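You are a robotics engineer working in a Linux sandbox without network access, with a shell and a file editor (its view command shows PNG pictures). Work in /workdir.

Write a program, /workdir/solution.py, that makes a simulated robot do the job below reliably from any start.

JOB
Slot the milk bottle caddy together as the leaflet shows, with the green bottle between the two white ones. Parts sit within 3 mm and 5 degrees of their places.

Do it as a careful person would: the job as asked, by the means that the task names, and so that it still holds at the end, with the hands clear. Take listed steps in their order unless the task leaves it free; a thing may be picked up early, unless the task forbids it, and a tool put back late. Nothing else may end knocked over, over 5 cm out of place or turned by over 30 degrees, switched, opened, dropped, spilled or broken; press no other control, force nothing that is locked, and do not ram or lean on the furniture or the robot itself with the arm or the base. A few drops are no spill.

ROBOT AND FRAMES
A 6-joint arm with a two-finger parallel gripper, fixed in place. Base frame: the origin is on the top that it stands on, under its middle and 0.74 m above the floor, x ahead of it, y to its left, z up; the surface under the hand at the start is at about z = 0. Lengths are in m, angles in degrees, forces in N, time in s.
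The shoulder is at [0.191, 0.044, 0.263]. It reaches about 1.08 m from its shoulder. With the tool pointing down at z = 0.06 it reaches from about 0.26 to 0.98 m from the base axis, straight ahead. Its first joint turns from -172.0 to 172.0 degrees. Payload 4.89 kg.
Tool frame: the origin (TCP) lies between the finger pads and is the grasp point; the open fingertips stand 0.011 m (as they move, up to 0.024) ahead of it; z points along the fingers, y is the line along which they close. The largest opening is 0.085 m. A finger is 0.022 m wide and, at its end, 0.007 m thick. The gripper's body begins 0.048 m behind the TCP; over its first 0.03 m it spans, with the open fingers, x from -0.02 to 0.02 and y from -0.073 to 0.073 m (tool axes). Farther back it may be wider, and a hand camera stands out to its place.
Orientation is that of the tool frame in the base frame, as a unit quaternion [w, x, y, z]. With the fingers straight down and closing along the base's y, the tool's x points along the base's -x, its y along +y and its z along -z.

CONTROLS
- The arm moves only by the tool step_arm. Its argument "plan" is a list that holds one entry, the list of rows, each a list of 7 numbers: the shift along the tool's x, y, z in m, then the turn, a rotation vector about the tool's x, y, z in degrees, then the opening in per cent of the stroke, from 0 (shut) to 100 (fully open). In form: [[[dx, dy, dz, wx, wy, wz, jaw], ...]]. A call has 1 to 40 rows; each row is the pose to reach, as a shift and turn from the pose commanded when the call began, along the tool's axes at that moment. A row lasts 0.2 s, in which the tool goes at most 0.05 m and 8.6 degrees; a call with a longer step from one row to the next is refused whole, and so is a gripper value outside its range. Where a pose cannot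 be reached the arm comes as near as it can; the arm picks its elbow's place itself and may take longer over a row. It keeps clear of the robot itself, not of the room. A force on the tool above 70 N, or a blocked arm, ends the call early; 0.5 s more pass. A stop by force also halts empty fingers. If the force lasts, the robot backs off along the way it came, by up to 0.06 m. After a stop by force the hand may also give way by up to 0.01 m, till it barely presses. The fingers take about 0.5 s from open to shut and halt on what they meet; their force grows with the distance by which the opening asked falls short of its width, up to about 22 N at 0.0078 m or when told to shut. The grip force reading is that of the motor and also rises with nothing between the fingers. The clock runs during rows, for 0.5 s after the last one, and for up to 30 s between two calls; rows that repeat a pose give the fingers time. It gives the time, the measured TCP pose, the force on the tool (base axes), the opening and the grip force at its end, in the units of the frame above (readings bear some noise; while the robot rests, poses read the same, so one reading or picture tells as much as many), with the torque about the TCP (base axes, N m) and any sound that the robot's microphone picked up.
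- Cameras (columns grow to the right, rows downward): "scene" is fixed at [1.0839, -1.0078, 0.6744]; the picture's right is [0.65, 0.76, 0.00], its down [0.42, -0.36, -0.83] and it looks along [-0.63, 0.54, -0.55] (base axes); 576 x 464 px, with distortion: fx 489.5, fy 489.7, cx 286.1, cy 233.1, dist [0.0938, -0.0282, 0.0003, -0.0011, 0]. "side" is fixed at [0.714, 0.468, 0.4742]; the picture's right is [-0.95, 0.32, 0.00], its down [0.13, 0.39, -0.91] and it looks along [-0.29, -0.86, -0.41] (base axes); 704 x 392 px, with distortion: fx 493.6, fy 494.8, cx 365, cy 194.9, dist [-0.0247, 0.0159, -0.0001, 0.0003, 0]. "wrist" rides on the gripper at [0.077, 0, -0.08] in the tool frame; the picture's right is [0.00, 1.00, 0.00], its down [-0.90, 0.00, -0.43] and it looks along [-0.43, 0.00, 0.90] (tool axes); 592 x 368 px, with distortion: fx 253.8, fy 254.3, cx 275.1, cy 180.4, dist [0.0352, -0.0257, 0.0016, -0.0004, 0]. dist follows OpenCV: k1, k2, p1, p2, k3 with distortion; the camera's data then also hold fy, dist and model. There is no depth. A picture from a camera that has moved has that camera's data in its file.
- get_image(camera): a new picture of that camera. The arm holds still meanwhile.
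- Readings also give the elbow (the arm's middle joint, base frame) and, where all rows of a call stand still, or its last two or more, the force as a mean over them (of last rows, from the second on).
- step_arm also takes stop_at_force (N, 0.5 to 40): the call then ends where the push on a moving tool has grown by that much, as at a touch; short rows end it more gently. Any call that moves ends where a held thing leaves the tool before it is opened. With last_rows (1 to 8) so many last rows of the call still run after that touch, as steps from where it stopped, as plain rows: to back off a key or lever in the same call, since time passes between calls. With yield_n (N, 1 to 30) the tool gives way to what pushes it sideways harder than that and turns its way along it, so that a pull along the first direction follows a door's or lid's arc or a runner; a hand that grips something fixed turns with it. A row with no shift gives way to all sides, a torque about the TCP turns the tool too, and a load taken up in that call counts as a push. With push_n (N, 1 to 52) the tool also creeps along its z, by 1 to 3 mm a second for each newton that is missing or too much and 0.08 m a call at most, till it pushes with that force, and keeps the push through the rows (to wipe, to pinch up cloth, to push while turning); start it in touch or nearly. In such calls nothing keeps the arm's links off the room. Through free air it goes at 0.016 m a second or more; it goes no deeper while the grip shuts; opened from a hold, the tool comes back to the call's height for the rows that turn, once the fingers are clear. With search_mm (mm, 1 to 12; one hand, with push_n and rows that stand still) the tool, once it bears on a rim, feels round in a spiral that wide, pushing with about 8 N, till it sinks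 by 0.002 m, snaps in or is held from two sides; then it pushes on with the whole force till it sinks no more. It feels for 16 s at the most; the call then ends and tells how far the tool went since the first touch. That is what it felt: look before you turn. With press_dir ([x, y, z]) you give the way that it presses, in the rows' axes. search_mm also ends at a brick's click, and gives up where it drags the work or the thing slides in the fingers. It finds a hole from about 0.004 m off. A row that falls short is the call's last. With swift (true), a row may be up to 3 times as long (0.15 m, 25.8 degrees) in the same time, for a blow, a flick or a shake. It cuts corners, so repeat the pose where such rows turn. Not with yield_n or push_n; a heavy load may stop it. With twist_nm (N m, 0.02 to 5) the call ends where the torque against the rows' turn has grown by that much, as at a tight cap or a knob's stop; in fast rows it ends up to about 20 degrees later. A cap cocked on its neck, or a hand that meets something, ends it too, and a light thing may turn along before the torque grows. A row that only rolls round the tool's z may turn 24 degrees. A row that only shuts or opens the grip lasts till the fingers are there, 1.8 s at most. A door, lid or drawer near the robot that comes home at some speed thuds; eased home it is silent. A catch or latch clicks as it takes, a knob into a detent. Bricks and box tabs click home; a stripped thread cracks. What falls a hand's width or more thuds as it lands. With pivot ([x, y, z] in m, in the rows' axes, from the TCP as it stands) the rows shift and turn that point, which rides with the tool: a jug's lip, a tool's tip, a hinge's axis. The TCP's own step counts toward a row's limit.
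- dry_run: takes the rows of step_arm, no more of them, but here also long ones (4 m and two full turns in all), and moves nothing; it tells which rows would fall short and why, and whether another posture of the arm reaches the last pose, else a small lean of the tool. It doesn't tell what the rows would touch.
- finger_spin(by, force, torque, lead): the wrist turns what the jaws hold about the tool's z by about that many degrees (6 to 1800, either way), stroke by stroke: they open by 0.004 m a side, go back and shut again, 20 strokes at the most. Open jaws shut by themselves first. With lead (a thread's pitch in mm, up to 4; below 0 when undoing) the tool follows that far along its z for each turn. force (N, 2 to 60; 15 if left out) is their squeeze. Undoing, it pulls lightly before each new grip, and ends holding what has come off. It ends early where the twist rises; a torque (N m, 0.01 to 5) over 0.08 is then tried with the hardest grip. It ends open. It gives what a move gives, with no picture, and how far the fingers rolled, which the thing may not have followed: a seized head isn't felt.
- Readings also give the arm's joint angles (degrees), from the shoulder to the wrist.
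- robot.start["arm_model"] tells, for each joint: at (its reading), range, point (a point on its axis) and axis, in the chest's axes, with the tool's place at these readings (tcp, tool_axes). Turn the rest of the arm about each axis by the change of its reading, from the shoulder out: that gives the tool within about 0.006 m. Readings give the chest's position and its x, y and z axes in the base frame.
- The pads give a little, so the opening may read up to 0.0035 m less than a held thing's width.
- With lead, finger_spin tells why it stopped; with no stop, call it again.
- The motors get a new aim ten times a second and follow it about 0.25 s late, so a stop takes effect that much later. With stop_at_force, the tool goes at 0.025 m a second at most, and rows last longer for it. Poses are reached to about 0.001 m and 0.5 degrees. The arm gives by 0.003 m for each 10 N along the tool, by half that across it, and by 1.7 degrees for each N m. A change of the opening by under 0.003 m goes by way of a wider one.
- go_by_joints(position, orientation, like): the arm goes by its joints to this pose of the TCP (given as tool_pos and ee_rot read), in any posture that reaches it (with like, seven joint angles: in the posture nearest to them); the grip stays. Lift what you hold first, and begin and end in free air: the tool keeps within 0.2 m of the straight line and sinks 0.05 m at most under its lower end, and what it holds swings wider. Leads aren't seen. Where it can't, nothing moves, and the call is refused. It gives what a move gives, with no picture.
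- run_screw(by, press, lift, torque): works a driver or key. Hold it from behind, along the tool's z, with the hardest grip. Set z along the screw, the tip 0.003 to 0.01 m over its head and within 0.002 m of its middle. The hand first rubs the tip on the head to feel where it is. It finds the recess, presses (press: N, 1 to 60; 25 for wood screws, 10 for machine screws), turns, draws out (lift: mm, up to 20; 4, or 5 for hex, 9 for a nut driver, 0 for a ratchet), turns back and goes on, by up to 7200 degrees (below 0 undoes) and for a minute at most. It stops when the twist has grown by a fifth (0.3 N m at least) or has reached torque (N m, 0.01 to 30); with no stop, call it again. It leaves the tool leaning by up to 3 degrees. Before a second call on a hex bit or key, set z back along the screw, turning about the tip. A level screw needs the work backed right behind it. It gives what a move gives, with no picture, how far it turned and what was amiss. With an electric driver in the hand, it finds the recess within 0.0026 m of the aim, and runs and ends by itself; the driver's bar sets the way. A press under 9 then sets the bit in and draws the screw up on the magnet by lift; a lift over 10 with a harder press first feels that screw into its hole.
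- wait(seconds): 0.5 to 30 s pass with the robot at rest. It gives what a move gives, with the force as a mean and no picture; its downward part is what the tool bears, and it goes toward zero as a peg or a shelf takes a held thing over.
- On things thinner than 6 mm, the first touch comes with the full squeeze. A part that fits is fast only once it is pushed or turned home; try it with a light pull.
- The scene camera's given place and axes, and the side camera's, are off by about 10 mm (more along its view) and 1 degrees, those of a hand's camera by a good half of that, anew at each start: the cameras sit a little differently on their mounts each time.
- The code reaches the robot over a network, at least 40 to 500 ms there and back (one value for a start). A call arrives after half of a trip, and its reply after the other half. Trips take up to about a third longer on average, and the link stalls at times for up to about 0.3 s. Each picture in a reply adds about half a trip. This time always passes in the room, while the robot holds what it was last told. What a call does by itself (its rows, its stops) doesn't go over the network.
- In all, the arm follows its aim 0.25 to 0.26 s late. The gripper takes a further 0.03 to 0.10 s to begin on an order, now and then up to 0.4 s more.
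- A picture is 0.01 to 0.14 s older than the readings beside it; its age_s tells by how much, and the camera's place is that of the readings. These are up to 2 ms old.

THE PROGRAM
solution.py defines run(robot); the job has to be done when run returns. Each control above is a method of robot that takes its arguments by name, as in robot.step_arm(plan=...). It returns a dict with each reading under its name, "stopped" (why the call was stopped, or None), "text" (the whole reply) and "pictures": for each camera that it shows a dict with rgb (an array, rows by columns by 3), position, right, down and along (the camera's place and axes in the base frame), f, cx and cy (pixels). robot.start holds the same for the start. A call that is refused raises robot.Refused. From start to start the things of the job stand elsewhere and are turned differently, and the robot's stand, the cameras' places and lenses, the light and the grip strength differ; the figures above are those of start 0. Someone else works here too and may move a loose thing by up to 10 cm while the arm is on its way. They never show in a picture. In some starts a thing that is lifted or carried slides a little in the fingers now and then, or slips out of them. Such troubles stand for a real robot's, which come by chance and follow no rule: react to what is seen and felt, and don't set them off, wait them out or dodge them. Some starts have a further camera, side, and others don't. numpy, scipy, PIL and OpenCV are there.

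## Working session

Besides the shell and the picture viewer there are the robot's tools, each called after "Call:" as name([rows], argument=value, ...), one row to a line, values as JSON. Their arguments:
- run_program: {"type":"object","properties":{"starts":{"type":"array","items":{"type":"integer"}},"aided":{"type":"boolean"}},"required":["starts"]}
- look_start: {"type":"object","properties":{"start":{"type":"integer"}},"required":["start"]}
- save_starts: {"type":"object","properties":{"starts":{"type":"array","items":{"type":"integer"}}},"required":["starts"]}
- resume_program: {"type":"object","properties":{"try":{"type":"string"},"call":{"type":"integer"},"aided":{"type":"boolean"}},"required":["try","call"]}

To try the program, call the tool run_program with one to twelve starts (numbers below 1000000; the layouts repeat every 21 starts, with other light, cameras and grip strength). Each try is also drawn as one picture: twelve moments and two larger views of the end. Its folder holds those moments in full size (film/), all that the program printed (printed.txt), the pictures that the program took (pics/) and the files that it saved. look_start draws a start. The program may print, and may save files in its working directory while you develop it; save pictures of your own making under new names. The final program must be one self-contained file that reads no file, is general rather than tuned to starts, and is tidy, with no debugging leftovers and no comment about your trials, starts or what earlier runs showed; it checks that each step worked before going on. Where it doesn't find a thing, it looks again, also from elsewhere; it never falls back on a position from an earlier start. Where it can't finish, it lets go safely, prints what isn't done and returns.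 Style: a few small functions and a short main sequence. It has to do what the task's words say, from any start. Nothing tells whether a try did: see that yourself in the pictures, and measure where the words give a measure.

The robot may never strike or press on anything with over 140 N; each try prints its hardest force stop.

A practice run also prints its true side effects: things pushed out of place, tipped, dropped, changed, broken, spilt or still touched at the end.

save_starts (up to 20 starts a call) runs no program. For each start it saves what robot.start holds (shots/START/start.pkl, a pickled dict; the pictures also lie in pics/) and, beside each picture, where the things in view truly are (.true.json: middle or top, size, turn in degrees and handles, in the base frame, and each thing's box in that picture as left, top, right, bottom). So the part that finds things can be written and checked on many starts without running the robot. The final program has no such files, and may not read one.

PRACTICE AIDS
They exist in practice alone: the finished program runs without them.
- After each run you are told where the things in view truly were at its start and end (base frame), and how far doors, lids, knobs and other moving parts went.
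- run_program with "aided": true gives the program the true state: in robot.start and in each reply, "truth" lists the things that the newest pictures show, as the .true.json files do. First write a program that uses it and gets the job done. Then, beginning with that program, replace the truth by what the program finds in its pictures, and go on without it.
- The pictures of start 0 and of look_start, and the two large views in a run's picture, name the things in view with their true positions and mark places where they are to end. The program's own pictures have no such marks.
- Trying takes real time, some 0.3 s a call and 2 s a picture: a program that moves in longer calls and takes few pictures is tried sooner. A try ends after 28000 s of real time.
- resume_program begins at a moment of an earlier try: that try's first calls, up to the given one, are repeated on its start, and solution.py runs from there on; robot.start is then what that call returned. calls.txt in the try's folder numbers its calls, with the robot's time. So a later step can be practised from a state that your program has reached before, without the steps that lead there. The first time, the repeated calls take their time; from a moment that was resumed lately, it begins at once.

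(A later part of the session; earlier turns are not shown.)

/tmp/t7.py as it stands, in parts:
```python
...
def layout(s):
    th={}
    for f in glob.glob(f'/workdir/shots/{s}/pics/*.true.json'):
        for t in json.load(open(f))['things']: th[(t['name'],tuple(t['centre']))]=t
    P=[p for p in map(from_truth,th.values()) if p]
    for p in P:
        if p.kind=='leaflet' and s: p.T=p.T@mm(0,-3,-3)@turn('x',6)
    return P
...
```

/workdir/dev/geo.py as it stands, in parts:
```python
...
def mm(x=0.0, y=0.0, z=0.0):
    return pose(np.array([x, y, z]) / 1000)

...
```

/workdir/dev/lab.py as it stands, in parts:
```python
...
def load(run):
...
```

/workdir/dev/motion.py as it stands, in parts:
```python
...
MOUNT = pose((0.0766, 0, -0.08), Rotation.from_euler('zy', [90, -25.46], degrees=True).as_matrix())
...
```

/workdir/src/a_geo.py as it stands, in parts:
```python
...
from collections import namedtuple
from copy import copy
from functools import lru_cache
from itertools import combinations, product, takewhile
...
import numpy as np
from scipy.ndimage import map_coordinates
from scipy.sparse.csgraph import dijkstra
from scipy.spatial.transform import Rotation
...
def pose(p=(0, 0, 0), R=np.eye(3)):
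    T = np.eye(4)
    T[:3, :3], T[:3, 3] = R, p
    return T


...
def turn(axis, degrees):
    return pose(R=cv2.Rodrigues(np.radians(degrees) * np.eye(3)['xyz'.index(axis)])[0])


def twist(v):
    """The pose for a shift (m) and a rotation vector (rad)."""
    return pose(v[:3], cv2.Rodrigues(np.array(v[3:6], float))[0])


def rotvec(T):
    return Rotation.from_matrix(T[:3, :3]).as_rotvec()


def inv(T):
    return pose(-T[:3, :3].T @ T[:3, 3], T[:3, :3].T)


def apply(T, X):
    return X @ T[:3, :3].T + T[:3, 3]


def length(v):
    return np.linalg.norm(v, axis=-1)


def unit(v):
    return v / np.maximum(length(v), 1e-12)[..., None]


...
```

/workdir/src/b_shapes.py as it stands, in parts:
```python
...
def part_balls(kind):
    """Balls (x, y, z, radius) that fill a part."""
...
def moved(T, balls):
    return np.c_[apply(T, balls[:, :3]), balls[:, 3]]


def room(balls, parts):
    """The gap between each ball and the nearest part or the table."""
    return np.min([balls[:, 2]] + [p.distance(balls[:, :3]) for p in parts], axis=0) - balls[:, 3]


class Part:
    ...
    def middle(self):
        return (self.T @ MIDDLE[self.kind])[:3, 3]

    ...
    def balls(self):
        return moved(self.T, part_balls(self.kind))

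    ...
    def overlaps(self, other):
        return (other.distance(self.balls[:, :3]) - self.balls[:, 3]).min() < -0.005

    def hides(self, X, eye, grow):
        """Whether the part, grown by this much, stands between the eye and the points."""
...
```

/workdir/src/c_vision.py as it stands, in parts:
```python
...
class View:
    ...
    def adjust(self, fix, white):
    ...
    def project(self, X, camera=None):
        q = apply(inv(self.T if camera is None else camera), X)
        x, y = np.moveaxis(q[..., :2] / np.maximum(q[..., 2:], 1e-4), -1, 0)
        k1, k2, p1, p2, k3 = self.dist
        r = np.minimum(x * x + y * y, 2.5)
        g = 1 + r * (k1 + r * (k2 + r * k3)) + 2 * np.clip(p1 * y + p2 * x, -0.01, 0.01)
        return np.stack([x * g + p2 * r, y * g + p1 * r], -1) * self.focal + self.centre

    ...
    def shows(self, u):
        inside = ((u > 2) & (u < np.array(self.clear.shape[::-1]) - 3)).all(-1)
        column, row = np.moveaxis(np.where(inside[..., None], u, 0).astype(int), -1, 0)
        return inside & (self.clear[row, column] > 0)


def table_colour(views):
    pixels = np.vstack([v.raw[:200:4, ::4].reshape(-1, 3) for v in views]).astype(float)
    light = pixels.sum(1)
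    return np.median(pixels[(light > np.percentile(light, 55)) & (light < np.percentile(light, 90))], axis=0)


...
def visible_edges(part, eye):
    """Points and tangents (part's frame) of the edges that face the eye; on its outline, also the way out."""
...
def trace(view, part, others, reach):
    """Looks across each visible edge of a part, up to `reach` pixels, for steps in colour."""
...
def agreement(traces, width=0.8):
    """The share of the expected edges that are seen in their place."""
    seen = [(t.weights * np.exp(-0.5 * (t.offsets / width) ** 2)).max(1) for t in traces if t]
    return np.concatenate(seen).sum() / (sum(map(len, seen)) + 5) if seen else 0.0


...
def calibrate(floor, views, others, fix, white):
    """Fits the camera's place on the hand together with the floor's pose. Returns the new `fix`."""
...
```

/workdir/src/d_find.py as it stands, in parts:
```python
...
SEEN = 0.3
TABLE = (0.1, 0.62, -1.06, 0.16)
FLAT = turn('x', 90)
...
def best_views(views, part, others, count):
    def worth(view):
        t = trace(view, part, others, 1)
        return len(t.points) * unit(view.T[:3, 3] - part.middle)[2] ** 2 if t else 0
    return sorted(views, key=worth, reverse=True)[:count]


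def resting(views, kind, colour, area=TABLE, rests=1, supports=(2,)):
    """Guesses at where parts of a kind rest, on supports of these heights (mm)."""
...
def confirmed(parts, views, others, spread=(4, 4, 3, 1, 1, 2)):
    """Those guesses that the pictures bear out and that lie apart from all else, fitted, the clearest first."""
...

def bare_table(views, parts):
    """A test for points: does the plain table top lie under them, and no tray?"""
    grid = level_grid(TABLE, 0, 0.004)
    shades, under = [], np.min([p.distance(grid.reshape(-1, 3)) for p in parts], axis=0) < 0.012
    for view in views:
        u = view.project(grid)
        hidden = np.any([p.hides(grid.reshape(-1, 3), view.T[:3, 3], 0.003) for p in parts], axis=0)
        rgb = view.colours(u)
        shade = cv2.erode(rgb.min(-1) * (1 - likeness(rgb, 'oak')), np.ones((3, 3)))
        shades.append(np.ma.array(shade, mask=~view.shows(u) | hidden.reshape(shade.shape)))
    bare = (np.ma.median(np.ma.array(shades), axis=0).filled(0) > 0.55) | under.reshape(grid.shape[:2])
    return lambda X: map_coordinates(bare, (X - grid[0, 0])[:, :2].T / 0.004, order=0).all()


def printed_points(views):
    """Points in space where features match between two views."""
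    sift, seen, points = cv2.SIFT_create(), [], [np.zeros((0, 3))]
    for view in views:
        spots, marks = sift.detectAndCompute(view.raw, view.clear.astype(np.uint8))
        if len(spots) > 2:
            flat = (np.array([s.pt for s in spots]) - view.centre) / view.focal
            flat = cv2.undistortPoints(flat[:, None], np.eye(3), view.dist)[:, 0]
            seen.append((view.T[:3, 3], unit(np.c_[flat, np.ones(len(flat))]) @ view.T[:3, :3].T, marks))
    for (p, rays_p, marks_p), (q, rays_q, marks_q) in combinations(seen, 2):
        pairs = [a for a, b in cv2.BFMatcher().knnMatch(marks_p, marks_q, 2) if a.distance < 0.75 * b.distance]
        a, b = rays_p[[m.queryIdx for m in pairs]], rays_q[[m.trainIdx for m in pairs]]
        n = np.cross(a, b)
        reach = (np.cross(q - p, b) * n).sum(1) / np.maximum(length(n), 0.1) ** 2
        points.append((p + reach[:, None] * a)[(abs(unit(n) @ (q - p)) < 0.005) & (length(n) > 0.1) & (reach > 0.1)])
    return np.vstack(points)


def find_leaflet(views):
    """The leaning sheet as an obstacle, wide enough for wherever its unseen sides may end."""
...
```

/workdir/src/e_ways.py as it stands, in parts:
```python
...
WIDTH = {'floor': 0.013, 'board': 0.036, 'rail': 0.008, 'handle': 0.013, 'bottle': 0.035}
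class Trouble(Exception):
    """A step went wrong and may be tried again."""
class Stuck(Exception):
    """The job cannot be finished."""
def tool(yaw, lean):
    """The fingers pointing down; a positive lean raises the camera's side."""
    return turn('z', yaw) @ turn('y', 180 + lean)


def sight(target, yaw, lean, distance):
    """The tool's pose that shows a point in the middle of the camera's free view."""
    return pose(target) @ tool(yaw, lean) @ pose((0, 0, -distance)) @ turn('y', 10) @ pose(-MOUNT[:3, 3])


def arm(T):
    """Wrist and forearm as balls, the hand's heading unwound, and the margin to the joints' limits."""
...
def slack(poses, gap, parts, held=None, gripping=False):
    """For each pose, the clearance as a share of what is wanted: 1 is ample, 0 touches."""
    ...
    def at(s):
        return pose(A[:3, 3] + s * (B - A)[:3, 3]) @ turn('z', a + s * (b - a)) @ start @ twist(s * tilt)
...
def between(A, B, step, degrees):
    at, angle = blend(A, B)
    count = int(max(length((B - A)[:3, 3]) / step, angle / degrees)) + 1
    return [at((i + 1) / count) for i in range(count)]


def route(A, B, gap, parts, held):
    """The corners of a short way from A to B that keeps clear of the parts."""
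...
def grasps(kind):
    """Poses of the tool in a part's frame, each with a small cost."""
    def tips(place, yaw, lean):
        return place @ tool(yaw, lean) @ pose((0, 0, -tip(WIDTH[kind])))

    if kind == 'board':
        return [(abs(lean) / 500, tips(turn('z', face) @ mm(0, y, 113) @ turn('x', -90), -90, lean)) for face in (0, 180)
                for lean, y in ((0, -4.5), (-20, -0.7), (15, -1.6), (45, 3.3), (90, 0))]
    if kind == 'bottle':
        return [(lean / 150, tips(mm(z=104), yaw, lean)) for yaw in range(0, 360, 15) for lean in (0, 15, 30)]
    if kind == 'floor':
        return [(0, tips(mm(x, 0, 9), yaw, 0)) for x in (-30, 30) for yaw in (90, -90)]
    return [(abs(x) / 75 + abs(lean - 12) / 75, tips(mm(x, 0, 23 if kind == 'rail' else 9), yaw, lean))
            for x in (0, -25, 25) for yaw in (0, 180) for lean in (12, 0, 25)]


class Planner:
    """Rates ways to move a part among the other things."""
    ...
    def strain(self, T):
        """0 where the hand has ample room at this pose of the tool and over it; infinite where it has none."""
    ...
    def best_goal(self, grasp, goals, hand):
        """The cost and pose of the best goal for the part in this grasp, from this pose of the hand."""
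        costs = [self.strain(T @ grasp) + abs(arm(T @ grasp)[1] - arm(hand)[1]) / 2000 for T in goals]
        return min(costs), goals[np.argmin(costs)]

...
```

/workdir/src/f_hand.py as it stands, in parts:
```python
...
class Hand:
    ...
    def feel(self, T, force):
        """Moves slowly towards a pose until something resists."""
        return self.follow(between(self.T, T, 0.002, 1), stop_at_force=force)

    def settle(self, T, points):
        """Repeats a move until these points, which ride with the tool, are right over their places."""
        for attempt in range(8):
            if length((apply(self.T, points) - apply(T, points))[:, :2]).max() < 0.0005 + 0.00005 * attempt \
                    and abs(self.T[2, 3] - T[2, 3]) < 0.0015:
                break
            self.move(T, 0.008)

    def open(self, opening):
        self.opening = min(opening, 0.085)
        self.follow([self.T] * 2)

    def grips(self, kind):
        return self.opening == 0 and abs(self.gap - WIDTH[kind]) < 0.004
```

```bash
cd /workdir; python3 - <<'E'
s=open('src/e_ways.py').read()
s=s.replace("tips(mm(z=104), yaw, lean)) for","tips(mm(z=94), yaw, lean) @ mm(z=10)) for")
open('src/e_ways.py','w').write(s)
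E
sed -n 1,129p dev/proto.py
```

```text
np.set_printoptions(precision=4, suppress=True, linewidth=200)
def from_truth(t):
    n=t['name']; c=np.array(t['centre']); Y=turn('z',t['yaw'])
    if n=='caddy floor': return Part('floor',pose(c)@Y@mm(z=-9))
    if n=='caddy end board':
        if t['tilt']>45: return Part('board',pose(c)@Y@turn('z',180)@turn('x',90)@mm(z=-73))
        return Part('board',pose(c)@Y@mm(z=-73))
    if n=='caddy side rail': return Part('rail',pose(c)@Y@mm(z=-20))
    if n=='caddy handle': return Part('handle',pose(c)@Y@mm(z=-11))
    if 'bottle' in n: return Part('bottle',pose(c)@mm(z=-50),n.split()[0])
    if n=='caddy leaflet': return Part('leaflet',pose([c[0],c[1],0.001+(t['tilt']>0)*0.01])@Y@mm(y=-96)@turn('x',-36))

class Job:
    def __init__(s, robot):
        s.h = Hand(robot); s.robot = robot
        s.parts = [p for p in map(from_truth, robot.start['truth']) if p]
        if not any(p.kind=='leaflet' for p in s.parts): s.parts.append(Part('leaflet',pose([0.07,-0.48,0])@turn('z',90)@mm(y=-96)@turn('x',-36)))
        s.floor = [p for p in s.parts if p.kind=='floor'][0]
    def say(s, tag):
        r = s.h.reply
        print(f"[{len(s.robot.log)-1}] {tag} t={r['t']} p={s.h.T[:3,3]} gap={r['finger_gap']} F={r['ft_force']} M={r['wrist_torque']} stop={r['stopped']}", [l for l in r['text'].split('\n') if l.split(':')[0] not in ('t','tool_pos','ee_rot','ft_force','wrist_torque','finger_gap','grasp_force','joint angles','elbow','chest position','chest axes') and not l.startswith('joints allow')])
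    def look(s, tag, show=None):
        r = s.h.look(); s.truth = r['truth']
        print(f'[{len(s.robot.log)-1}] look', tag, [(t['name'][-9:],t['centre'],t['yaw'],t['tilt']) for t in r['truth'] if show and show in t['name']])
    def update(s, part):
        c = [p for p in map(from_truth, s.truth) if p and p.kind==part.kind and p.colour==part.colour]
        if c:
            q = min(c, key=lambda p: np.linalg.norm(p.T[:3,3]-part.T[:3,3]))
            d = np.linalg.norm(q.T[:3,3]-part.T[:3,3])
            if d > 0.004: print('   MOVED', part.kind, d, q.T[:3,3])
            if part.kind=='board' and q.T[:3,2]@part.T[:3,2]<0: q.T=q.T@mm(z=146)@turn('y',180)
            if part.kind!='bottle' and q.T[:3,0]@part.T[:3,0]<0: q.T=q.T@turn('z',180)
            part.T = q.T
    def others(s, *but): return [p for p in s.parts if p not in but]
    def go(s, T, part=None, G=None):
        held = (part.kind, inv(G)) if part else None
        sc, path = route(s.h.T, T, max(s.h.gap,0), s.others(part), held)
        s.h.follow(path); s.say(f'go slack={sc:.2f} top={max(P[2,3] for P in path):.2f}')
    def pick(s, part, G, lift):
        h = s.h; w = WIDTH[part.kind]
        h.set_opening(w + 0.016)
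        up = 0.045 if part.kind!='bottle' else 0.04
        s.go(shift(z=up) @ part.T @ G)
        s.look('pre-pick', part.kind)
        if part.kind != 'bottle': s.update(part)
        T = part.T @ G
        h.straight(shift(z=0.02) @ T); h.settle(shift(z=0.02) @ T, np.zeros((1,3)), 0.0008, 3)
        h.straight(T, 0.004, stop_at_force=5); s.say('down')
        h.set_opening(0); s.say('closed')
        h.straight(shift(z=lift) @ T, 0.01); s.say('lifted')
        s.look('held', part.kind)
    def put(s, part, G, target, depth, pts):
        h = s.h
        s.go(shift(z=depth+0.03) @ target() @ G, part, G)
        s.look('hover', 'caddy'); s.update(s.floor)
        T = target() @ G
        h.straight(shift(z=depth+0.004) @ T); h.settle(shift(z=depth+0.004) @ T, apply(inv(G), np.array(pts)))
        s.say('aligned'); s.look('aligned', part.kind)
        h.straight(shift(z=-0.003) @ T, 0.002, stop_at_force=8); s.say('in')
        print('    error mm', (apply(h.T@inv(G), np.array(pts)) - apply(target(), np.array(pts)))*1000)
        s.look('in', part.kind)
        h.set_opening(WIDTH[part.kind] + 0.012); s.say('released')
        h.straight(shift(z=0.05) @ h.T); part.T = target(); s.look('after', 'caddy')
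    def best(s, options):
        sc = [(min(x[0],1)-x[1], i) for i, x in enumerate(options)]
        i = max(sc, key=lambda a:a[0])[1]; print('   plan', options[i][0], options[i][-1]); return options[i][2:-1]
    def board(s, part, ends):
        F = s.floor
        opts = []
        for e in ends:
            for yw in (90, -90):
                seat = mm(99*e,0,6) @ turn('z', yw); G = board_grasp(45)
                sp = slack(F.T@seat@G, 0.05, s.others(part, F))
                for ang in range(0, 360, 30):
                    x = 50*e if len(ends)==1 else 0
                    rest = mm(x,0,24) @ turn('z', ang) @ turn('x', 90) @ mm(z=-55)
                    s1 = min(slack(F.T@rest@G, 0.052, s.others(part, F)), room(moved(F.T@rest, part_balls('board')), s.others(part,F))/0.015)
                    for lean in (0, -20):
                        G0 = board_grasp(lean)
                        s0 = min(slack(part.T@G0, 0.052, s.others(part)), slack(F.T@rest@G0, 0.052, s.others(part, F)))
                        turnd = abs(heading(F.T@rest@G0)-heading(part.T@G0)) + abs(heading(F.T@rest@G)-heading(F.T@seat@G))
                        opts.append((min(sp, s1, s0), turnd*1e-4+abs(lean)*1e-3, e, seat, rest, G0, G, (e,yw,ang,lean)))
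        e, seat, rest, G0, G = s.best(opts)
        s.pick(part, G0, 0.03)
        s.put(part, G0, lambda: F.T@rest, 0.005, [[0,0,0.055]])
        s.pick(part, G, 0.03)
        s.put(part, G, lambda: F.T@seat, 0.012, [[0.025,0,0],[-0.025,0,0]])
        return e
    def bar(s, part, seat, depth):
        F = s.floor; opts = []
        for a in (0,180):
            for b in (0,180):
                G = bar_grasp(part.kind, -0.03, 12)
                A, B = part.T@turn('z',a)@G, F.T@seat@turn('z',b)@G
                opts.append((min(slack(A, 0.028, s.others(part)), slack(B, 0.024, s.others(part))), abs(heading(A)-heading(B))*1e-4, a, b, G, (a,b)))
        a, b, G = s.best(opts)
        part.T = part.T@turn('z',a)
        s.pick(part, G, 0.04)
        s.put(part, G, lambda: F.T@seat@turn('z',b), depth, [[0.099,0,0],[-0.099,0,0]])
    def bottle(s, part, x):
        F = s.floor; opts = []
        for lean in (0, 15, 30):
            G = bottle_grasp(lean)
            A = [(slack(part.T@turn('z',a)@G, 0.051, s.others(part)), a) for a in range(0,360,15)]
            B = [(slack(F.T@mm(x,0,6)@turn('z',b)@G, 0.047, s.others(part)), b) for b in range(0,360,15)]
            for sa, a in A:
                for sb, b in B:
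                    opts.append((min(sa,sb), lean*1e-3+abs(heading(part.T@turn('z',a)@G)-heading(F.T@turn('z',b)@G))*1e-4, a, b, G, (lean,a,b)))
        a, b, G = s.best(opts)
        part.T = part.T@turn('z',a)
        s.pick(part, G, 0.03)
        s.put(part, G, lambda: F.T@mm(x,0,6)@turn('z',b), 0.065, [[0,0,0]])

def run(robot):
    robot = Recorder(robot)
    try:
        j = Job(robot)
        j.h.straight(shift(z=0.34-j.h.T[2,3])@j.h.T)
        j.h.straight(tool((0.38,-0.42,0.33),0,15),0.04); j.look('survey','')
        P = lambda k: sorted([p for p in j.parts if p.kind==k], key=lambda p:-p.T[1,3])
        b = P('board')
        e = j.board(b[0], (1,-1)); j.board(b[1], (-e,))
        for p, y in zip(P('rail')[::-1], (33.5,-33.5)): j.bar(p, mm(0,y,30), 0.04)
        xs = [60,-60]
        for p in P('bottle'): j.bottle(p, 0 if p.colour=='green' else xs.pop())
        j.bar(P('handle')[0], mm(0,0,126), 0.026)
        j.h.straight(shift(z=0.1)@j.h.T); j.look('end','a')
    finally:
        robot.save()
```

```bash
cd /workdir; python3 - <<'E'
s=open('src/b_shapes.py').read()
s=s.replace("""        return (other.distance(self.balls[:, :3]) - self.balls[:, 3]).min() < -0.005
""","""        return other.distance(self.middle[None])[0] < 0.004
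""")
open('src/b_shapes.py','w').write(s)
s=open('src/e_ways.py').read()
s=s.replace('''def sight(target, yaw, lean, distance):
    """The tool's pose that shows a point in the middle of the camera's free view."""
    return pose(target) @ tool(yaw, lean) @ pose((0, 0, -distance)) @ turn('y', 10) @ pose(-MOUNT[:3, 3])
''','''def sight(target, R, distance):
    """The tool's pose, turned about as R is, that shows a point in the middle of the camera's free view."""
    return pose(target) @ R @ pose((0, 0, -distance)) @ turn('y', 10) @ pose(-MOUNT[:3, 3])
''')
open('src/e_ways.py','w').write(s)
s=open('src/d_find.py').read()
i=s.index('def bare_table'); j=s.index('def printed_points')
s=s[:i]+s[j:]
open('src/d_find.py','w').write(s)
s=open('src/a_geo.py').read()
s=s.replace("from scipy.ndimage import map_coordinates\n","")
open('src/a_geo.py','w').write(s)
E
cat > src/g_job.py <<'E'


# ---------------------------------------------------------------- the job

# The leaflet's steps after the floor: the part, its colour and its seats on the floor.
STEPS = [('board', 'walnut', [mm(x, 0, 6) @ turn('z', 90) for x in (-99, 99)]),
         ('rail', 'white', [mm(0, y, 30) for y in (-33.5, 33.5)]),
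         ('bottle', 'white', [mm(x, 0, 6) for x in (-60, 60)]),
         ('bottle', 'green', [mm(z=6)]),
         ('handle', 'oak', [mm(z=127)])]
# In mm: how far over its place a part is carried and lined up, how high it may stay when in, and what must line up.
Entry = namedtuple('Entry', 'hover lined_up seated points')
ENTRY = {'board': Entry(40, 15, 4, [(-25, 0, 0), (25, 0, 0)]), 'rail': Entry(85, 44, 6, [(-99, 0, 0), (99, 0, 0)]),
         'bottle': Entry(85, 17, 5, [(0, 0, 0)]), 'handle': Entry(50, 29, 4, [(-99, 0, 0), (99, 0, 0)]),
         'lying': Entry(35, 9, 4, [(0, 0, 55)])}
NUDGES = [(0, 0), (0, 0), (1.3, 0), (-1.3, 0), (0, 1.3), (0, -1.3), (2.5, 0), (-2.5, 0), (0, 2.5), (0, -2.5)]
# Points on the table, with the yaw, lean and distance from which the survey looks at them.
SURVEY = [(0.34, -0.78, 35, 0, 0.42), (0.44, -0.68, 35, 0, 0.42), (0.2, -0.62, 0, 30, 0.5), (0.41, -0.48, 0, 0, 0.42),
          (0.2, -0.42, 0, 30, 0.5), (0.31, -0.28, 0, 0, 0.42), (0.42, -0.16, 0, 0, 0.42), (0.34, -0.02, 0, 0, 0.42)]
# How far (mm, degrees) things may be off: lying on the table, and sliding or swinging between the pads.
LEVEL = np.array([4, 4, 0.3, 0.03, 0.03, 2])
SLIDE = {'board': (3, 0.4, 3, 0.5, 5, 0.5), 'bottle': (2, 0.4, 3, 1, 3, 0.01),
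         'rail': (1.5, 0.3, 3, 0.3, 1, 0.3), 'handle': (1.5, 0.3, 3, 0.3, 1, 0.3)}


def alike_poses(kind, T):
    return [T @ turn('z', yaw) for yaw in range(0, 360, 15 if kind == 'bottle' else 180)]


def misfit(part, T):
    """How far (m) a part's farthest point is from where it would be in a pose, or in one just like it."""
    X = part_balls(part.kind)[:, :3]
    return min(length(apply(part.T, X) - apply(U, X)).max() for U in alike_poses(part.kind, T))


class Scene:
    """Keeps track of the things on the table and moves the hand among them."""

    def __init__(self, robot):
        self.hand, self.random = Hand(robot), np.random.default_rng(0)
        self.caddy, self.loose, self.blocks, self.views = [], [], [], []
        # Until the leaflet is found, the hand keeps out of the whole back of the table.
        self.leaflets = [Part('leaflet', mm(280, y, 0) @ turn('z', 90) @ turn('x', -30)) for y in (-400, -700)]
        self.held = self.grasp = None

    @property
    def floor(self):
        return self.caddy[0]

    def things(self, *but):
        return [p for p in self.caddy + self.loose + self.blocks + self.leaflets if p not in but]

    def carried(self, T=np.eye(4)):
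        """The held part with the tool at this pose."""
        return self.held and self.held.at(T @ inv(self.grasp))

    def check_grip(self):
        if self.held:
            self.held.T = self.hand.T @ inv(self.grasp)
            if not self.hand.grips(self.held.kind):
                raise Trouble(f'the {self.held.kind} slipped out of the fingers')

    def move(self, T, step=0.015):
        self.hand.move(T, step)
        self.check_grip()

    def go(self, T):
        for corner in route(self.hand.T, T, self.hand.gap, self.things(self.held), self.carried()):
            self.move(corner, 0.03)

    def look(self):
        view = self.hand.look()
        self.check_grip()
        view.held = [self.carried(self.hand.T)] if self.held else []
        return view

    def look_from(self, poses):
        """A view from the first of these poses that has room."""
        ease = slack(poses, self.hand.gap, self.things(self.held), self.carried())
        self.go(poses[np.minimum(ease, 1).argmax()])
        return self.look()

    def look_around(self, place, yaws, distance):
        """Views of a place from several sides. What the hand holds stays upright."""
        level = turn('z', -arm(self.hand.T)[1]) @ pose(R=self.hand.T[:3, :3]) @ turn('y', -10)
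        leans = [level] if self.held else [tool(0, lean) for lean in (20, 5, -15)]
        return [self.look_from([sight(place, turn('z', yaw + aside) @ R, distance + farther) for farther in (0, 0.06)
                                for aside in (0, 20, -20, 45, -45) for R in leans]) for yaw in yaws]

    def look_aside(self, part, hover):
        """A view from beside a pose of the tool, where most of a part shows past the hand and what it holds."""
        lens, across, ahead = self.views[-1], hover[:3, 1], np.cross(hover[:3, 1], (0, 0, 1))

        def shown(T):
            camera = T @ MOUNT @ self.hand.fix
            X = apply(part.T, visible_edges(part, camera[:3, 3])[0])
            u = lens.project(X, camera)
            blocking = self.things(part, self.held) + ([self.carried(T)] if self.held else [])
            hidden = np.any([p.hides(X, camera[:3, 3], 0) for p in blocking], axis=0)
            return (lens.shows(u) & (u[:, 1] < 200) & ~hidden).sum() / length(camera[:3, 3] - part.middle) ** 0.5

        poses = [pose((a * across + b * ahead + (0, 0, up)) / 1000) @ hover
                 for a in (-110, -60, 60, 110) for b in (-70, 0, 70) for up in (20, 70)]
        return self.look_from(sorted(poses, key=shown, reverse=True))

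    def scan(self):
        """Looks over the whole table, a little differently each time."""
        self.go(pose((0, 0, max(0, 0.32 - self.hand.T[2, 3]))) @ self.hand.T)
        stations = SURVEY + self.random.uniform(-1, 1, (len(SURVEY), 5)) * (0.02, 0.02, 15, 4, 0) * bool(self.views)
        self.views = [self.look_from([sight((x, y, 0), tool(yaw, lean + more), distance) for more in (0, 8, -8)])
                      for x, y, yaw, lean, distance in stations[::1 if self.hand.T[1, 3] < -0.4 else -1]]

    def note_leaflet(self):
        leaflet = find_leaflet(self.views)
        if leaflet:
            self.leaflets = [leaflet]

    def measure_camera(self):
        """Finds the floor and measures the camera's place on it. False if the views do not agree."""
        self.scan()
        self.hand.white = table_colour(self.views)
        for view in self.views:
            view.adjust(self.hand.fix, self.hand.white)
        self.note_leaflet()
        guessed = resting(self.views, 'floor', 'walnut')
        self.caddy = confirmed(guessed, self.views, self.leaflets, (6, 6, 12, 0.1, 0.1, 2))[:1]
        if not self.caddy:
            return False
        self.floor.T[2, 3] = 0
        near = self.look_around(self.floor.T[:3, 3] + (0, 0, 0.02), (60, -20, -100, -190), 0.25)
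        self.views += near
        self.hand.fix = calibrate(self.floor, self.views, self.leaflets, self.hand.fix, self.hand.white)
        self.note_leaflet()
        return min(agreement([trace(view, self.floor, self.leaflets, 2)]) for view in near) > SEEN

    def survey(self):
        if not any(self.measure_camera() for _ in range(3)):
            raise Stuck("the caddy's floor was not found")
        missing = []
        for kind, colour, seats in STEPS:
            found = confirmed(resting(self.views, kind, colour), self.views, self.things())[:len(seats)]
            self.loose += found
            missing += [Part(kind, self.floor.T, colour) for _ in seats[len(found):]]
        for part in missing:
            self.loose.append(part.at(self.search(part)))
        self.blocks = [Part('blocks', p.T) for p in self.loose if p.kind == 'rail']

    def search(self, part, hints=()):
        """The pose of a part that is not where it was thought to be: close by, else anywhere on the table."""
        x, y, _ = part.middle
        others = self.things(part, self.held, *(self.caddy if part is self.floor else []))
        for area in ((x - 0.2, x + 0.2, y - 0.2, y + 0.2), TABLE, TABLE):
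            if area is TABLE and not self.held:
                self.scan()
                views = self.views
            else:
                views = self.look_around(np.array([x, y, 0.03]), self.random.uniform(-20, 20) + np.array([60, 0, -60]), 0.33)
            guessed = resting(views, part.kind, part.colour, area, rests=2, supports=(2, 18))
            found = confirmed([part.at(T) for T in hints] + guessed, views, others, (5, 5, 6, 5, 5, 3))
            if found:
                return found[0].T
        raise Stuck(f'a {part.colour} {part.kind} was not found')

    def refit(self, part, views, spread):
        motion, score = fit([part], views, self.things(part), spread)
        if score > SEEN:
            part.T = motion @ part.T
        return score > SEEN

    def shift_caddy(self, motion):
        for part in self.caddy:
            part.T = motion @ part.T

    def refit_caddy(self, views, spread=LEVEL):
        frame = [p for p in self.caddy if p.colour == 'walnut']
        motion, score = fit(frame, views, self.things(self.held, *frame), spread)
        if score > SEEN:
            self.shift_caddy(motion)
        return score > SEEN

    def find_caddy(self):
        """Finds the caddy again after it has been moved."""
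        T = min(alike_poses('floor', self.search(self.floor)), key=lambda T: length(rotvec(inv(T) @ self.floor.T)))
        level = pose(T[:3, 3] * (1, 1, 0) + self.floor.T[:3, 3] * (0, 0, 1)) @ turn('z', np.degrees(np.arctan2(T[1, 0], T[0, 0])))
        self.shift_caddy(level @ inv(self.floor.T))

    def refit_held(self, view, spread):
        """Measures how the part sits between the pads, where it can slide and swing."""
        closing = self.hand.T[:3, 1]
        level = unit(np.cross(closing, (0, 0, 1)))
        frame = pose(apply(self.hand.T, np.array([0, 0, 0.015])), np.array([level, closing, np.cross(level, closing)]).T)
        view = copy(view)
        view.held = []
        motion, score = fit([self.held], [view], self.things(self.held), spread, frame, reach=16)
        if score > SEEN:
            self.held.T = motion @ self.held.T
            self.grasp = inv(self.held.T) @ self.hand.T

    def gone(self, part, views):
        """Whether the views should show a part and do not."""
        others = self.things(part)
        shown = sum(len(t.points) for t in (trace(view, part, others, 1) for view in views) if t)
        return shown > 60 and fit([part], views, others, (3, 3, 2, 1, 1, 2))[1] < SEEN / 2


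class Job(Scene):
    """Moves the parts."""

    def plan(self, part, seat, spare):
        """The best way to a seat. A board may be laid on the floor or stood in a spare seat, and taken again."""
        def on_floor(seats):
            return [self.floor.T @ U for S in seats for U in alike_poses(part.kind, S)]

        stages = []
        if part.kind == 'board':
            lying = [(abs(x) / 250, self.floor.T @ mm(x, 0, 24) @ turn('z', yaw) @ FLAT @ mm(z=-55))
                     for x in (0, -50, 50) for yaw in range(0, 360, 30)]
            stages = [(cost, T) for cost, T in lying + [(0.5, T) for T in on_floor(spare)]
                      if room(mm(z=20) @ part.at(T).balls.T).min() > 0.015]
        return Planner(part, self.things(part)).way(on_floor([seat]), stages)

    def approach(self, part, grasp):
        """Brings the open hand over a part and measures where the part and its neighbours are."""
        self.hand.open(WIDTH[part.kind] + 0.016)
        hover = mm(z=45) @ part.T @ grasp
        views = [self.look_aside(part, hover), self.look_from([hover])]
        for other in self.loose:
            if other is not part and length(other.middle - part.middle) < 0.2 and self.gone(other, views):
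                before, other.T = other.T, self.search(other, [other.T])
                if misfit(other, before) > 0.01:
                    raise Trouble(f'a {other.kind} nearby has been moved')
                views[1] = self.look_from([hover])
        spread = (3, 3, 2, 1, 1, 0.01 if part.kind == 'bottle' else 2)
        if not self.refit(part, views, spread) or agreement([trace(views[1], part, self.things(part), 2)]) < 0.7 * SEEN:
            raise Trouble(f'the {part.kind} is not where it was')

    def pick(self, part, grasp):
        self.approach(part, grasp)
        hand, T = self.hand, part.T @ grasp
        hand.settle(mm(z=22) @ T, np.array([(0, 0, 0.02)]))
        hand.feel(T, 4)
        if hand.T[2, 3] - T[2, 3] > 0.005:
            raise Trouble(f'the fingers met something beside the {part.kind}')
        hand.open(0)
        if not hand.grips(part.kind):
            raise Trouble(f'the fingers missed the {part.kind}')
        taken = inv(part.T) @ hand.T
        offset = inv(taken) @ grasp
        centring = twist(np.r_[offset[:3, 3], rotvec(offset)] * (0, 1, 0, 1, 0, 1))
        self.held, self.grasp, self.taken_from = part, taken @ centring, part.T
        self.refit_held(self.look(), (1.5, 0.3, 0.3, 0.2, 0.3, 0.3))

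    def hover_over(self, goals, height):
        """Carries the held part over the best of these poses on the floor, and checks where the floor is."""
        for _ in range(3):
            planner = Planner(self.held, self.things(self.held))
            cost, T = planner.best_goal(self.grasp, [self.floor.T @ S for S in goals], self.hand.T)
            if cost == np.inf:
                break
            goal, hover = inv(self.floor.T) @ T, mm(z=height) @ T @ self.grasp
            views = [self.look_aside(self.floor, hover), self.look_from([hover])]
            self.refit_held(views[1], SLIDE[self.held.kind])
            if self.refit_caddy(views):
                return goal
            self.find_caddy()
        raise Trouble(f'the {self.held.kind} cannot be brought over its place')

    def lower(self, goal, entry):
        """Lines the held part up and lowers it; where it lands on a rim, tries again a little aside."""
        hand, part = self.hand, self.held
        for nudge in NUDGES:
            self.move(mm(z=entry.lined_up) @ self.floor.T @ goal @ self.grasp, 0.008)
            view = self.look()
            self.refit_held(view, SLIDE[part.kind])
            self.refit_caddy([view], LEVEL / 4)
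            T = self.floor.T @ mm(*nudge) @ goal @ self.grasp
            hand.settle(mm(z=entry.lined_up) @ T, apply(inv(self.grasp), np.divide(entry.points, 1000)))
            hand.feel(mm(z=-4) @ T, 8)
            self.check_grip()
            high = 1000 * (hand.T[2, 3] - T[2, 3])
            if high < entry.seated:
                return
            self.move(mm(z=entry.lined_up - high) @ hand.T, 0.005)
        raise Trouble(f'the {part.kind} does not go in')

    def release(self):
        """Lets go and rises clear of the part."""
        part, self.held = self.held, None
        self.hand.open(WIDTH[part.kind] + 0.012)
        self.hand.move(mm(z=45) @ self.hand.T, 0.008)

    def place(self, part, goals):
        lying = abs(goals[0][2, 2]) < 0.5
        entry = ENTRY['lying' if lying else part.kind]
        self.move(mm(z=30) @ self.hand.T, 0.008)
        goal = self.hover_over(goals, entry.hover)
        self.lower(goal, entry)
        part.T = self.floor.T @ goal
        self.release()
        if not lying:
            views = [self.look(), self.look_aside(part, self.hand.T)]
            self.refit_caddy(views)
            part.T = self.floor.T @ goal
            if not self.refit(part, views, (1.5, 1.5, 6, 2, 2, 0.01 if part.kind == 'bottle' else 1)):
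                raise Trouble(f'the {part.kind} is not seen in its seat')

    def let_go(self):
        """Frees the hand: what it still holds goes back to where it came from."""
        if self.held and self.hand.grips(self.held.kind):
            T = self.taken_from @ self.grasp
            self.go(mm(z=30) @ T)
            self.hand.feel(mm(z=-4) @ T, 5)
            self.check_grip()
        if self.held:
            self.release()
        else:
            self.hand.open(max(self.hand.gap + 0.008, self.hand.opening))
            self.hand.move(mm(z=30) @ self.hand.T, 0.008)

    def make_room(self):
        """Draws the floor away from the leaflet if the caddy would touch it."""
        leaflet, floor = self.leaflets[0], self.floor
        lacking = 0.02 - room(floor.balls + (0, 0, 0.03, 0), [leaflet]).min()

    def assemble(self, kind, colour, seats):
        """Puts one part into the seat that is hardest to get at, and returns the seats that are left."""
        part = min((p for p in self.loose if (p.kind, p.colour) == (kind, colour)),
                   key=lambda p: length(p.middle - self.floor.middle))
        seat = max(seats, key=lambda seat: self.plan(part, seat, [S for S in seats if S is not seat]).cost)
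        spare = [S for S in seats if S is not seat]
        for _ in range(10):
            before, way = part.T, self.plan(part, seat, spare)
            if way.cost == np.inf:
                raise Stuck(f'the hand has no room to move the {colour} {kind}')
            goals = alike_poses(kind, seat) if way.stage is None else [inv(self.floor.T) @ way.stage]
            try:
                self.pick(part, way.grasp)
                self.place(part, goals)
            except Trouble as why:
                print(f'Trying again: {why}.')
                self.let_go()
                part.T = self.search(part, [before] + [self.floor.T @ S for S in seats])
            if misfit(part, self.floor.T @ seat) < 0.0028:
                part.T = self.floor.T @ seat
                self.loose.remove(part)
                self.caddy.append(part)
                return spare
        raise Stuck(f'the {colour} {kind} did not go into its seat')
E
cat > /tmp/t9.py <<'E'
exec(open('/tmp/t7.py').read().split("if __name__")[0])
for s in [0,1,4,5,6,7,8,11,12,14,15,16,17,18]:
    P=layout(s); F=[p for p in P if p.kind=='floor'][0]; L=[p for p in P if p.kind=='leaflet'][0]
    C=[F]+[Part(k,F.T@S) for k,c,ss in STEPS for S in ss]
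    print(s,[round(1000*(L.distance(p.balls[:,:3])-p.balls[:,3]).min()) for p in C], L.T[:3,1].round(2))
E
python3 /tmp/t9.py
```

```text
0 [-8, 188, 5, 2, 18, 145, 33, 88, 68] [-0.8  -0.11 -0.59]
1 [103, 263, 115, 155, 111, 242, 152, 197, 176] [-0.86 -0.06 -0.5 ]
4 [71, 254, 86, 81, 113, 223, 121, 172, 144] [-0.86 -0.12 -0.5 ]
5 [132, 145, 319, 138, 169, 180, 286, 233, 195] [-0.84 -0.19 -0.5 ]
6 [130, 213, 136, 141, 201, 217, 171, 194, 209] [-0.87 -0.03 -0.5 ]
7 [145, 148, 171, 222, 157, 175, 189, 182, 225] [-0.86  0.14 -0.5 ]
8 [82, 120, 87, 96, 160, 136, 115, 126, 170] [-0.85 -0.18 -0.5 ]
11 [134, 136, 221, 212, 147, 159, 205, 174, 216] [-0.85  0.18 -0.5 ]
12 [123, 126, 157, 200, 135, 154, 173, 164, 206] [-0.85  0.17 -0.5 ]
14 [113, 257, 123, 122, 169, 242, 161, 202, 187] [-0.87 -0.02 -0.5 ]
15 [144, 160, 352, 163, 149, 188, 304, 246, 197] [-0.86 -0.06 -0.5 ]
16 [172, 361, 185, 177, 207, 326, 220, 273, 229] [-0.86  0.12 -0.5 ]
17 [139, 270, 148, 148, 200, 260, 186, 223, 212] [-0.87  0.   -0.5 ]
18 [98, 299, 113, 125, 104, 257, 145, 201, 160] [-0.87  0.02 -0.5 ]
```

```bash
cd /workdir; python3 - <<'E'
s=open('src/g_job.py').read()
s=s.replace('''            stages = [(cost, T) for cost, T in lying + [(0.5, T) for T in on_floor(spare)]
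                      if room(mm(z=20) @ part.at(T).balls.T).min() > 0.015]
''','''            stages = [(cost, T) for cost, T in lying if room(part.at(T).balls, self.things(part, self.floor)).min() > 0.015]
            stages += [(0.5, T) for T in on_floor(spare)]
''')
s=s.replace('''        leaflet, floor = self.leaflets[0], self.floor
        lacking = 0.02 - room(floor.balls + (0, 0, 0.03, 0), [leaflet]).min()
''','''        leaflet, floor = self.leaflets[0], self.floor
        gap = (leaflet.distance(floor.balls[:, :3]) - floor.balls[:, 3]).min()
        if len(self.leaflets) > 1 or len(self.caddy) > 1 or gap > 0.01:
            return
        away = pose(unit(leaflet.T[:3, 1] * (-1, -1, 0)) * min(0.03 - gap, 0.045))
        goal, way = away @ floor.T, Planner(floor, self.things(floor)).way([away @ floor.T], [])
        if way.cost == np.inf:
            raise Stuck('the leaflet leaves no room for the caddy')
        self.pick(floor, way.grasp)
        self.hand.feel(away @ self.hand.T, 15)
        self.release()
        floor.T = goal
        self.scan()
        self.note_leaflet()
        if not self.refit_caddy(best_views(self.views, floor, [], 3)):
            self.find_caddy()
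''')
s+='''
    def check(self):
        """Looks at the finished caddy from two sides, and names the parts that are not in their seats."""
        views = self.look_around(self.floor.T[:3, 3] + (0, 0, 0.07), (40, -50), 0.3)
        self.refit_caddy(views)
        amiss = []
        for part in self.caddy[1:]:
            seat = part.T
            if not self.refit(part, views, (1.5, 1.5, 4, 1, 1, 0.01)) or misfit(part, seat) > 0.003:
                amiss.append(f'{part.colour} {part.kind}')
        if amiss:
            raise Stuck('not seen in its seat: ' + ', '.join(amiss))


def run(robot):
    job = Job(robot)
    try:
        job.survey()
        job.make_room()
        for kind, colour, seats in STEPS:
            while seats:
                seats = job.assemble(kind, colour, seats)
        job.check()
        print('The caddy is together.')
    except (Stuck, Trouble, robot.Refused) as why:
        with suppress(Trouble, robot.Refused):
            job.let_go()
        print(f'Not finished: {why}. Still loose:', ', '.join(f'{p.colour} {p.kind}' for p in job.loose) or 'nothing')
'''
open('src/g_job.py','w').write(s)
s=open('src/a_geo.py').read()
s=s.replace("from copy import copy\n","from contextlib import suppress\nfrom copy import copy\n")
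open('src/a_geo.py','w').write(s)
E
cat > /tmp/t7.py <<'E'
exec(open('/workdir/dev/lab.py').read())
import json
class R: start={'ee_rot':[0,0,1,0],'tool_pos':[.4,-.4,.3],'finger_gap':.085}
def layout(s):
    th={}
    for f in glob.glob(f'/workdir/shots/{s}/pics/*.true.json'):
        for t in json.load(open(f))['things']: th[(t['name'],tuple(t['centre']))]=t
    P=[p for p in map(from_truth,th.values()) if p]
    for p in P:
        if p.kind=='leaflet' and s: p.T=p.T@mm(0,-3,-3)@turn('x',6)
    return P
if __name__=='__main__':
  for s in eval(sys.argv[1]):
    P=layout(s); j=Job(R); j.caddy=[p for p in P if p.kind=='floor']; j.leaflets=[p for p in P if p.kind=='leaflet']; j.loose=[p for p in P if p.kind not in('floor','leaflet')]
    j.blocks=[Part('blocks',p.T) for p in j.loose if p.kind=='rail']; H=sight((.41,-.48,0),tool(0,0),.42); out=[]; t0=time.time()
    def go(T,gap,held=None,part=None):
        global H
        try: w=route(H,T,gap,j.things(part),held); m=min(slack(between(a,b,.015,4),gap,j.things(part),held).min() for a,b in zip([H]+w,w))
        except Trouble: w=[]; m=-9
        H=T; return f'{m:.1f}'
    for kind,col,seats in STEPS:
        while seats:
            part=min([p for p in j.loose if (p.kind,p.colour)==(kind,col)],key=lambda p:length(p.middle-j.floor.middle))
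            seat = max(seats, key=lambda seat: j.plan(part, seat, [S for S in seats if S is not seat]).cost); spare=[S for S in seats if S is not seat]
            while True:
                w=j.plan(part,seat,spare)
                if w.cost==np.inf: out.append('STUCK '+kind); break
                G=w.grasp; goals=[j.floor.T@S for S in alike_poses(kind,seat)] if w.stage is None else [w.stage]
                pl=Planner(part,j.things(part)); a=pl.strain(part.T@G); b,T=pl.best_goal(G,goals,part.T@G)
                r1=go(mm(z=45)@part.T@G,WIDTH[kind]+.016); H=mm(z=30)@part.T@G
                ly=abs(T[2,2])<.5
                r2=go(mm(z=35 if ly else ENTRY[kind].hover)@T@G,WIDTH[kind],part.at(inv(G)),part); H=mm(z=45)@T@G; part.T=T
                gi=[i for i,g in enumerate(grasps(kind)) if g[1] is G][0]
                out.append(f'{kind[:3]}{"~" if ly else ""} g{gi} {a:.1f},{b:.1f} [{r1} {r2}]')
                if w.stage is None: break
            seats=spare; j.loose.remove(part); j.caddy.append(part)
    print(s,len(P),round(time.time()-t0),' | '.join(out))
E
export OMP_NUM_THREADS=1; (python3 /tmp/t7.py "[5,6,8,0,1,4,7]" > /tmp/o1 2>&1 &) ; python3 /tmp/t7.py "[11,12,14,15,16,17,18]" > /tmp/o2 2>&1; sleep 15; cat /tmp/o1 /tmp/o2
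```

```text
5 10 35 boa~ g0 0.0,0.0 [1.9 1.7] | boa g3 0.0,0.0 [1.4 1.3] | boa~ g2 0.3,0.1 [0.9 1.1] | boa g3 0.0,0.0 [2.6 1.3] | rai g3 0.0,0.0 [1.2 0.8] | rai g3 0.0,0.0 [1.7 0.8] | bot g0 0.0,0.0 [1.6 0.5] | bot g0 0.0,0.0 [1.6 0.5] | bot g20 0.0,0.0 [1.0 1.0] | han g0 0.0,0.0 [0.8 1.7]
6 10 47 boa~ g0 0.0,0.1 [2.6 1.4] | boa g3 0.0,0.0 [2.5 1.3] | boa~ g2 0.2,0.1 [0.8 1.3] | boa g3 0.0,0.0 [2.6 1.3] | rai g3 0.0,0.0 [1.0 0.8] | rai g3 0.0,0.0 [1.6 0.8] | bot g0 0.0,0.0 [1.8 0.5] | bot g31 0.0,0.1 [1.2 0.5] | bot g29 0.0,0.0 [0.6 1.0] | han g3 0.0,0.0 [1.0 1.7]
8 10 40 boa~ g1 0.0,0.1 [2.6 0.7] | boa g3 0.0,0.1 [2.2 1.3] | boa g4 0.0,0.0 [0.9 1.2] | boa~ g1 0.0,0.1 [1.0 1.1] | boa g3 0.0,0.0 [1.9 1.3] | rai g3 0.0,0.0 [1.0 0.8] | rai g3 0.0,0.0 [1.5 0.8] | bot g0 0.0,0.0 [1.0 0.5] | bot g0 0.0,0.0 [1.5 0.5] | bot g0 0.0,0.0 [1.0 0.9] | han g3 0.0,0.0 [0.8 1.5]
0 10 33 boa~ g1 0.1,0.1 [1.6 1.4] | boa g3 0.0,0.1 [2.4 1.3] | boa g3 0.2,0.0 [0.8 0.8] | rai g3 0.0,0.0 [1.2 0.8] | rai g3 0.0,0.0 [1.7 0.8] | bot g0 0.0,0.0 [1.6 0.5] | bot g0 0.0,0.0 [1.2 0.5] | bot g19 0.0,0.0 [1.3 1.1] | han g3 0.0,0.0 [1.5 0.9]
1 10 35 boa~ g0 0.0,0.1 [2.4 1.7] | boa g3 0.0,0.0 [2.5 1.3] | boa~ g0 0.0,0.1 [1.2 1.2] | boa g3 0.0,0.1 [1.8 1.0] | rai g3 0.0,0.0 [1.0 0.8] | rai g3 0.0,0.0 [1.6 0.8] | bot g0 0.0,0.0 [1.4 0.5] | bot g0 0.0,0.0 [1.1 0.5] | bot g19 0.0,0.0 [1.1 1.1] | han g0 0.0,0.0 [1.1 1.3]
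4 10 34 boa~ g0 0.0,0.1 [1.7 1.3] | boa g3 0.0,0.0 [2.5 1.3] | boa~ g1 0.0,0.1 [0.8 1.6] | boa g3 0.0,0.0 [1.9 1.3] | rai g3 0.0,0.0 [0.6 0.8] | rai g3 0.0,0.0 [1.7 0.8] | bot g0 0.0,0.0 [1.6 0.5] | bot g0 0.0,0.0 [1.2 0.5] | bot g20 0.0,0.0 [0.9 1.0] | han g3 0.0,0.0 [1.0 0.8]
7 10 41 boa~ g0 0.0,0.1 [2.6 1.3] | boa g3 0.0,0.0 [2.5 1.3] | boa~ g0 0.0,0.1 [1.3 1.2] | boa g3 0.0,0.0 [2.5 1.3] | rai g3 0.0,0.0 [1.2 0.8] | rai g3 0.0,0.0 [1.9 0.8] | bot g0 0.0,0.0 [1.7 0.5] | bot g0 0.0,0.0 [1.0 0.5] | bot g13 0.0,0.0 [1.7 1.0] | han g3 0.0,0.0 [0.8 1.7]
11 10 44 boa~ g0 0.0,0.0 [2.6 1.5] | boa g3 0.0,0.0 [2.5 1.3] | boa~ g0 0.0,0.1 [1.6 1.1] | boa g3 0.0,0.0 [2.5 1.3] | rai g3 0.0,0.0 [1.2 0.8] | rai g3 0.0,0.0 [1.9 0.8] | bot g0 0.0,0.0 [1.7 0.5] | bot g0 0.0,0.0 [0.8 0.5] | bot g0 0.0,0.0 [0.6 1.1] | han g3 0.0,0.0 [1.0 1.1]
12 10 45 boa~ g0 0.0,0.1 [2.6 1.6] | boa g3 0.0,0.0 [2.5 1.3] | boa~ g0 0.0,0.1 [1.4 1.2] | boa g3 0.0,0.0 [2.1 1.3] | rai g3 0.0,0.0 [1.0 0.8] | rai g3 0.0,0.0 [1.6 0.8] | bot g0 0.0,0.0 [1.8 0.5] | bot g0 0.0,0.0 [1.0 0.5] | bot g25 0.0,0.0 [1.0 1.0] | han g0 0.0,0.0 [0.9 1.0]
14 10 39 boa~ g0 0.0,0.1 [1.7 1.3] | boa g3 0.0,0.0 [2.5 1.3] | boa~ g0 0.0,0.1 [0.9 2.1] | boa g3 0.0,0.0 [2.5 1.3] | rai g3 0.0,0.0 [1.2 0.8] | rai g3 0.0,0.0 [1.6 0.8] | bot g0 0.0,0.0 [1.5 0.5] | bot g0 0.0,0.0 [1.5 0.5] | bot g19 0.0,0.0 [1.0 1.1] | han g3 0.0,0.0 [1.3 1.6]
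15 10 39 boa~ g0 0.0,0.0 [1.7 1.6] | boa g3 0.0,0.0 [2.5 1.3] | boa~ g0 0.0,0.1 [1.1 1.2] | boa g3 0.0,0.0 [1.2 1.3] | rai g3 0.0,0.0 [1.2 0.8] | rai g3 0.0,0.0 [1.7 0.8] | bot g0 0.0,0.0 [1.7 0.5] | bot g0 0.0,0.0 [1.7 0.5] | bot g19 0.0,0.0 [1.2 1.1] | han g0 0.0,0.0 [0.8 1.2]
16 10 31 boa~ g0 0.0,0.1 [2.6 1.2] | boa g3 0.0,0.0 [2.5 1.3] | boa~ g0 0.0,0.0 [0.8 1.7] | boa g3 0.0,0.0 [2.5 1.3] | rai g3 0.0,0.0 [1.2 0.8] | rai g3 0.0,0.0 [1.7 0.8] | bot g0 0.0,0.0 [1.2 0.5] | bot g0 0.0,0.0 [1.2 0.5] | bot g19 0.0,0.0 [1.4 0.9] | han g0 0.0,0.0 [1.3 0.8]
17 10 38 boa~ g0 0.0,0.1 [2.6 1.2] | boa g3 0.0,0.0 [2.5 1.3] | boa~ g0 0.0,0.1 [0.9 1.7] | boa g3 0.0,0.0 [2.5 1.3] | rai g3 0.0,0.0 [0.7 0.8] | rai g3 0.0,0.0 [1.2 0.8] | bot g0 0.0,0.0 [1.5 0.5] | bot g0 0.0,0.0 [1.5 0.5] | bot g19 0.0,0.0 [1.1 1.0] | han g3 0.0,0.0 [1.0 1.7]
18 10 32 boa~ g0 0.0,0.1 [1.9 1.8] | boa g3 0.0,0.0 [2.5 1.3] | boa~ g0 0.0,0.0 [1.3 1.1] | boa g3 0.0,0.0 [2.5 1.3] | rai g3 0.0,0.0 [1.1 0.8] | rai g3 0.0,0.0 [1.7 0.8] | bot g0 0.0,0.0 [1.8 0.5] | bot g0 0.0,0.0 [0.9 0.5] | bot g20 0.0,0.0 [1.2 1.0] | han g3 0.0,0.0 [1.2 1.4]
```

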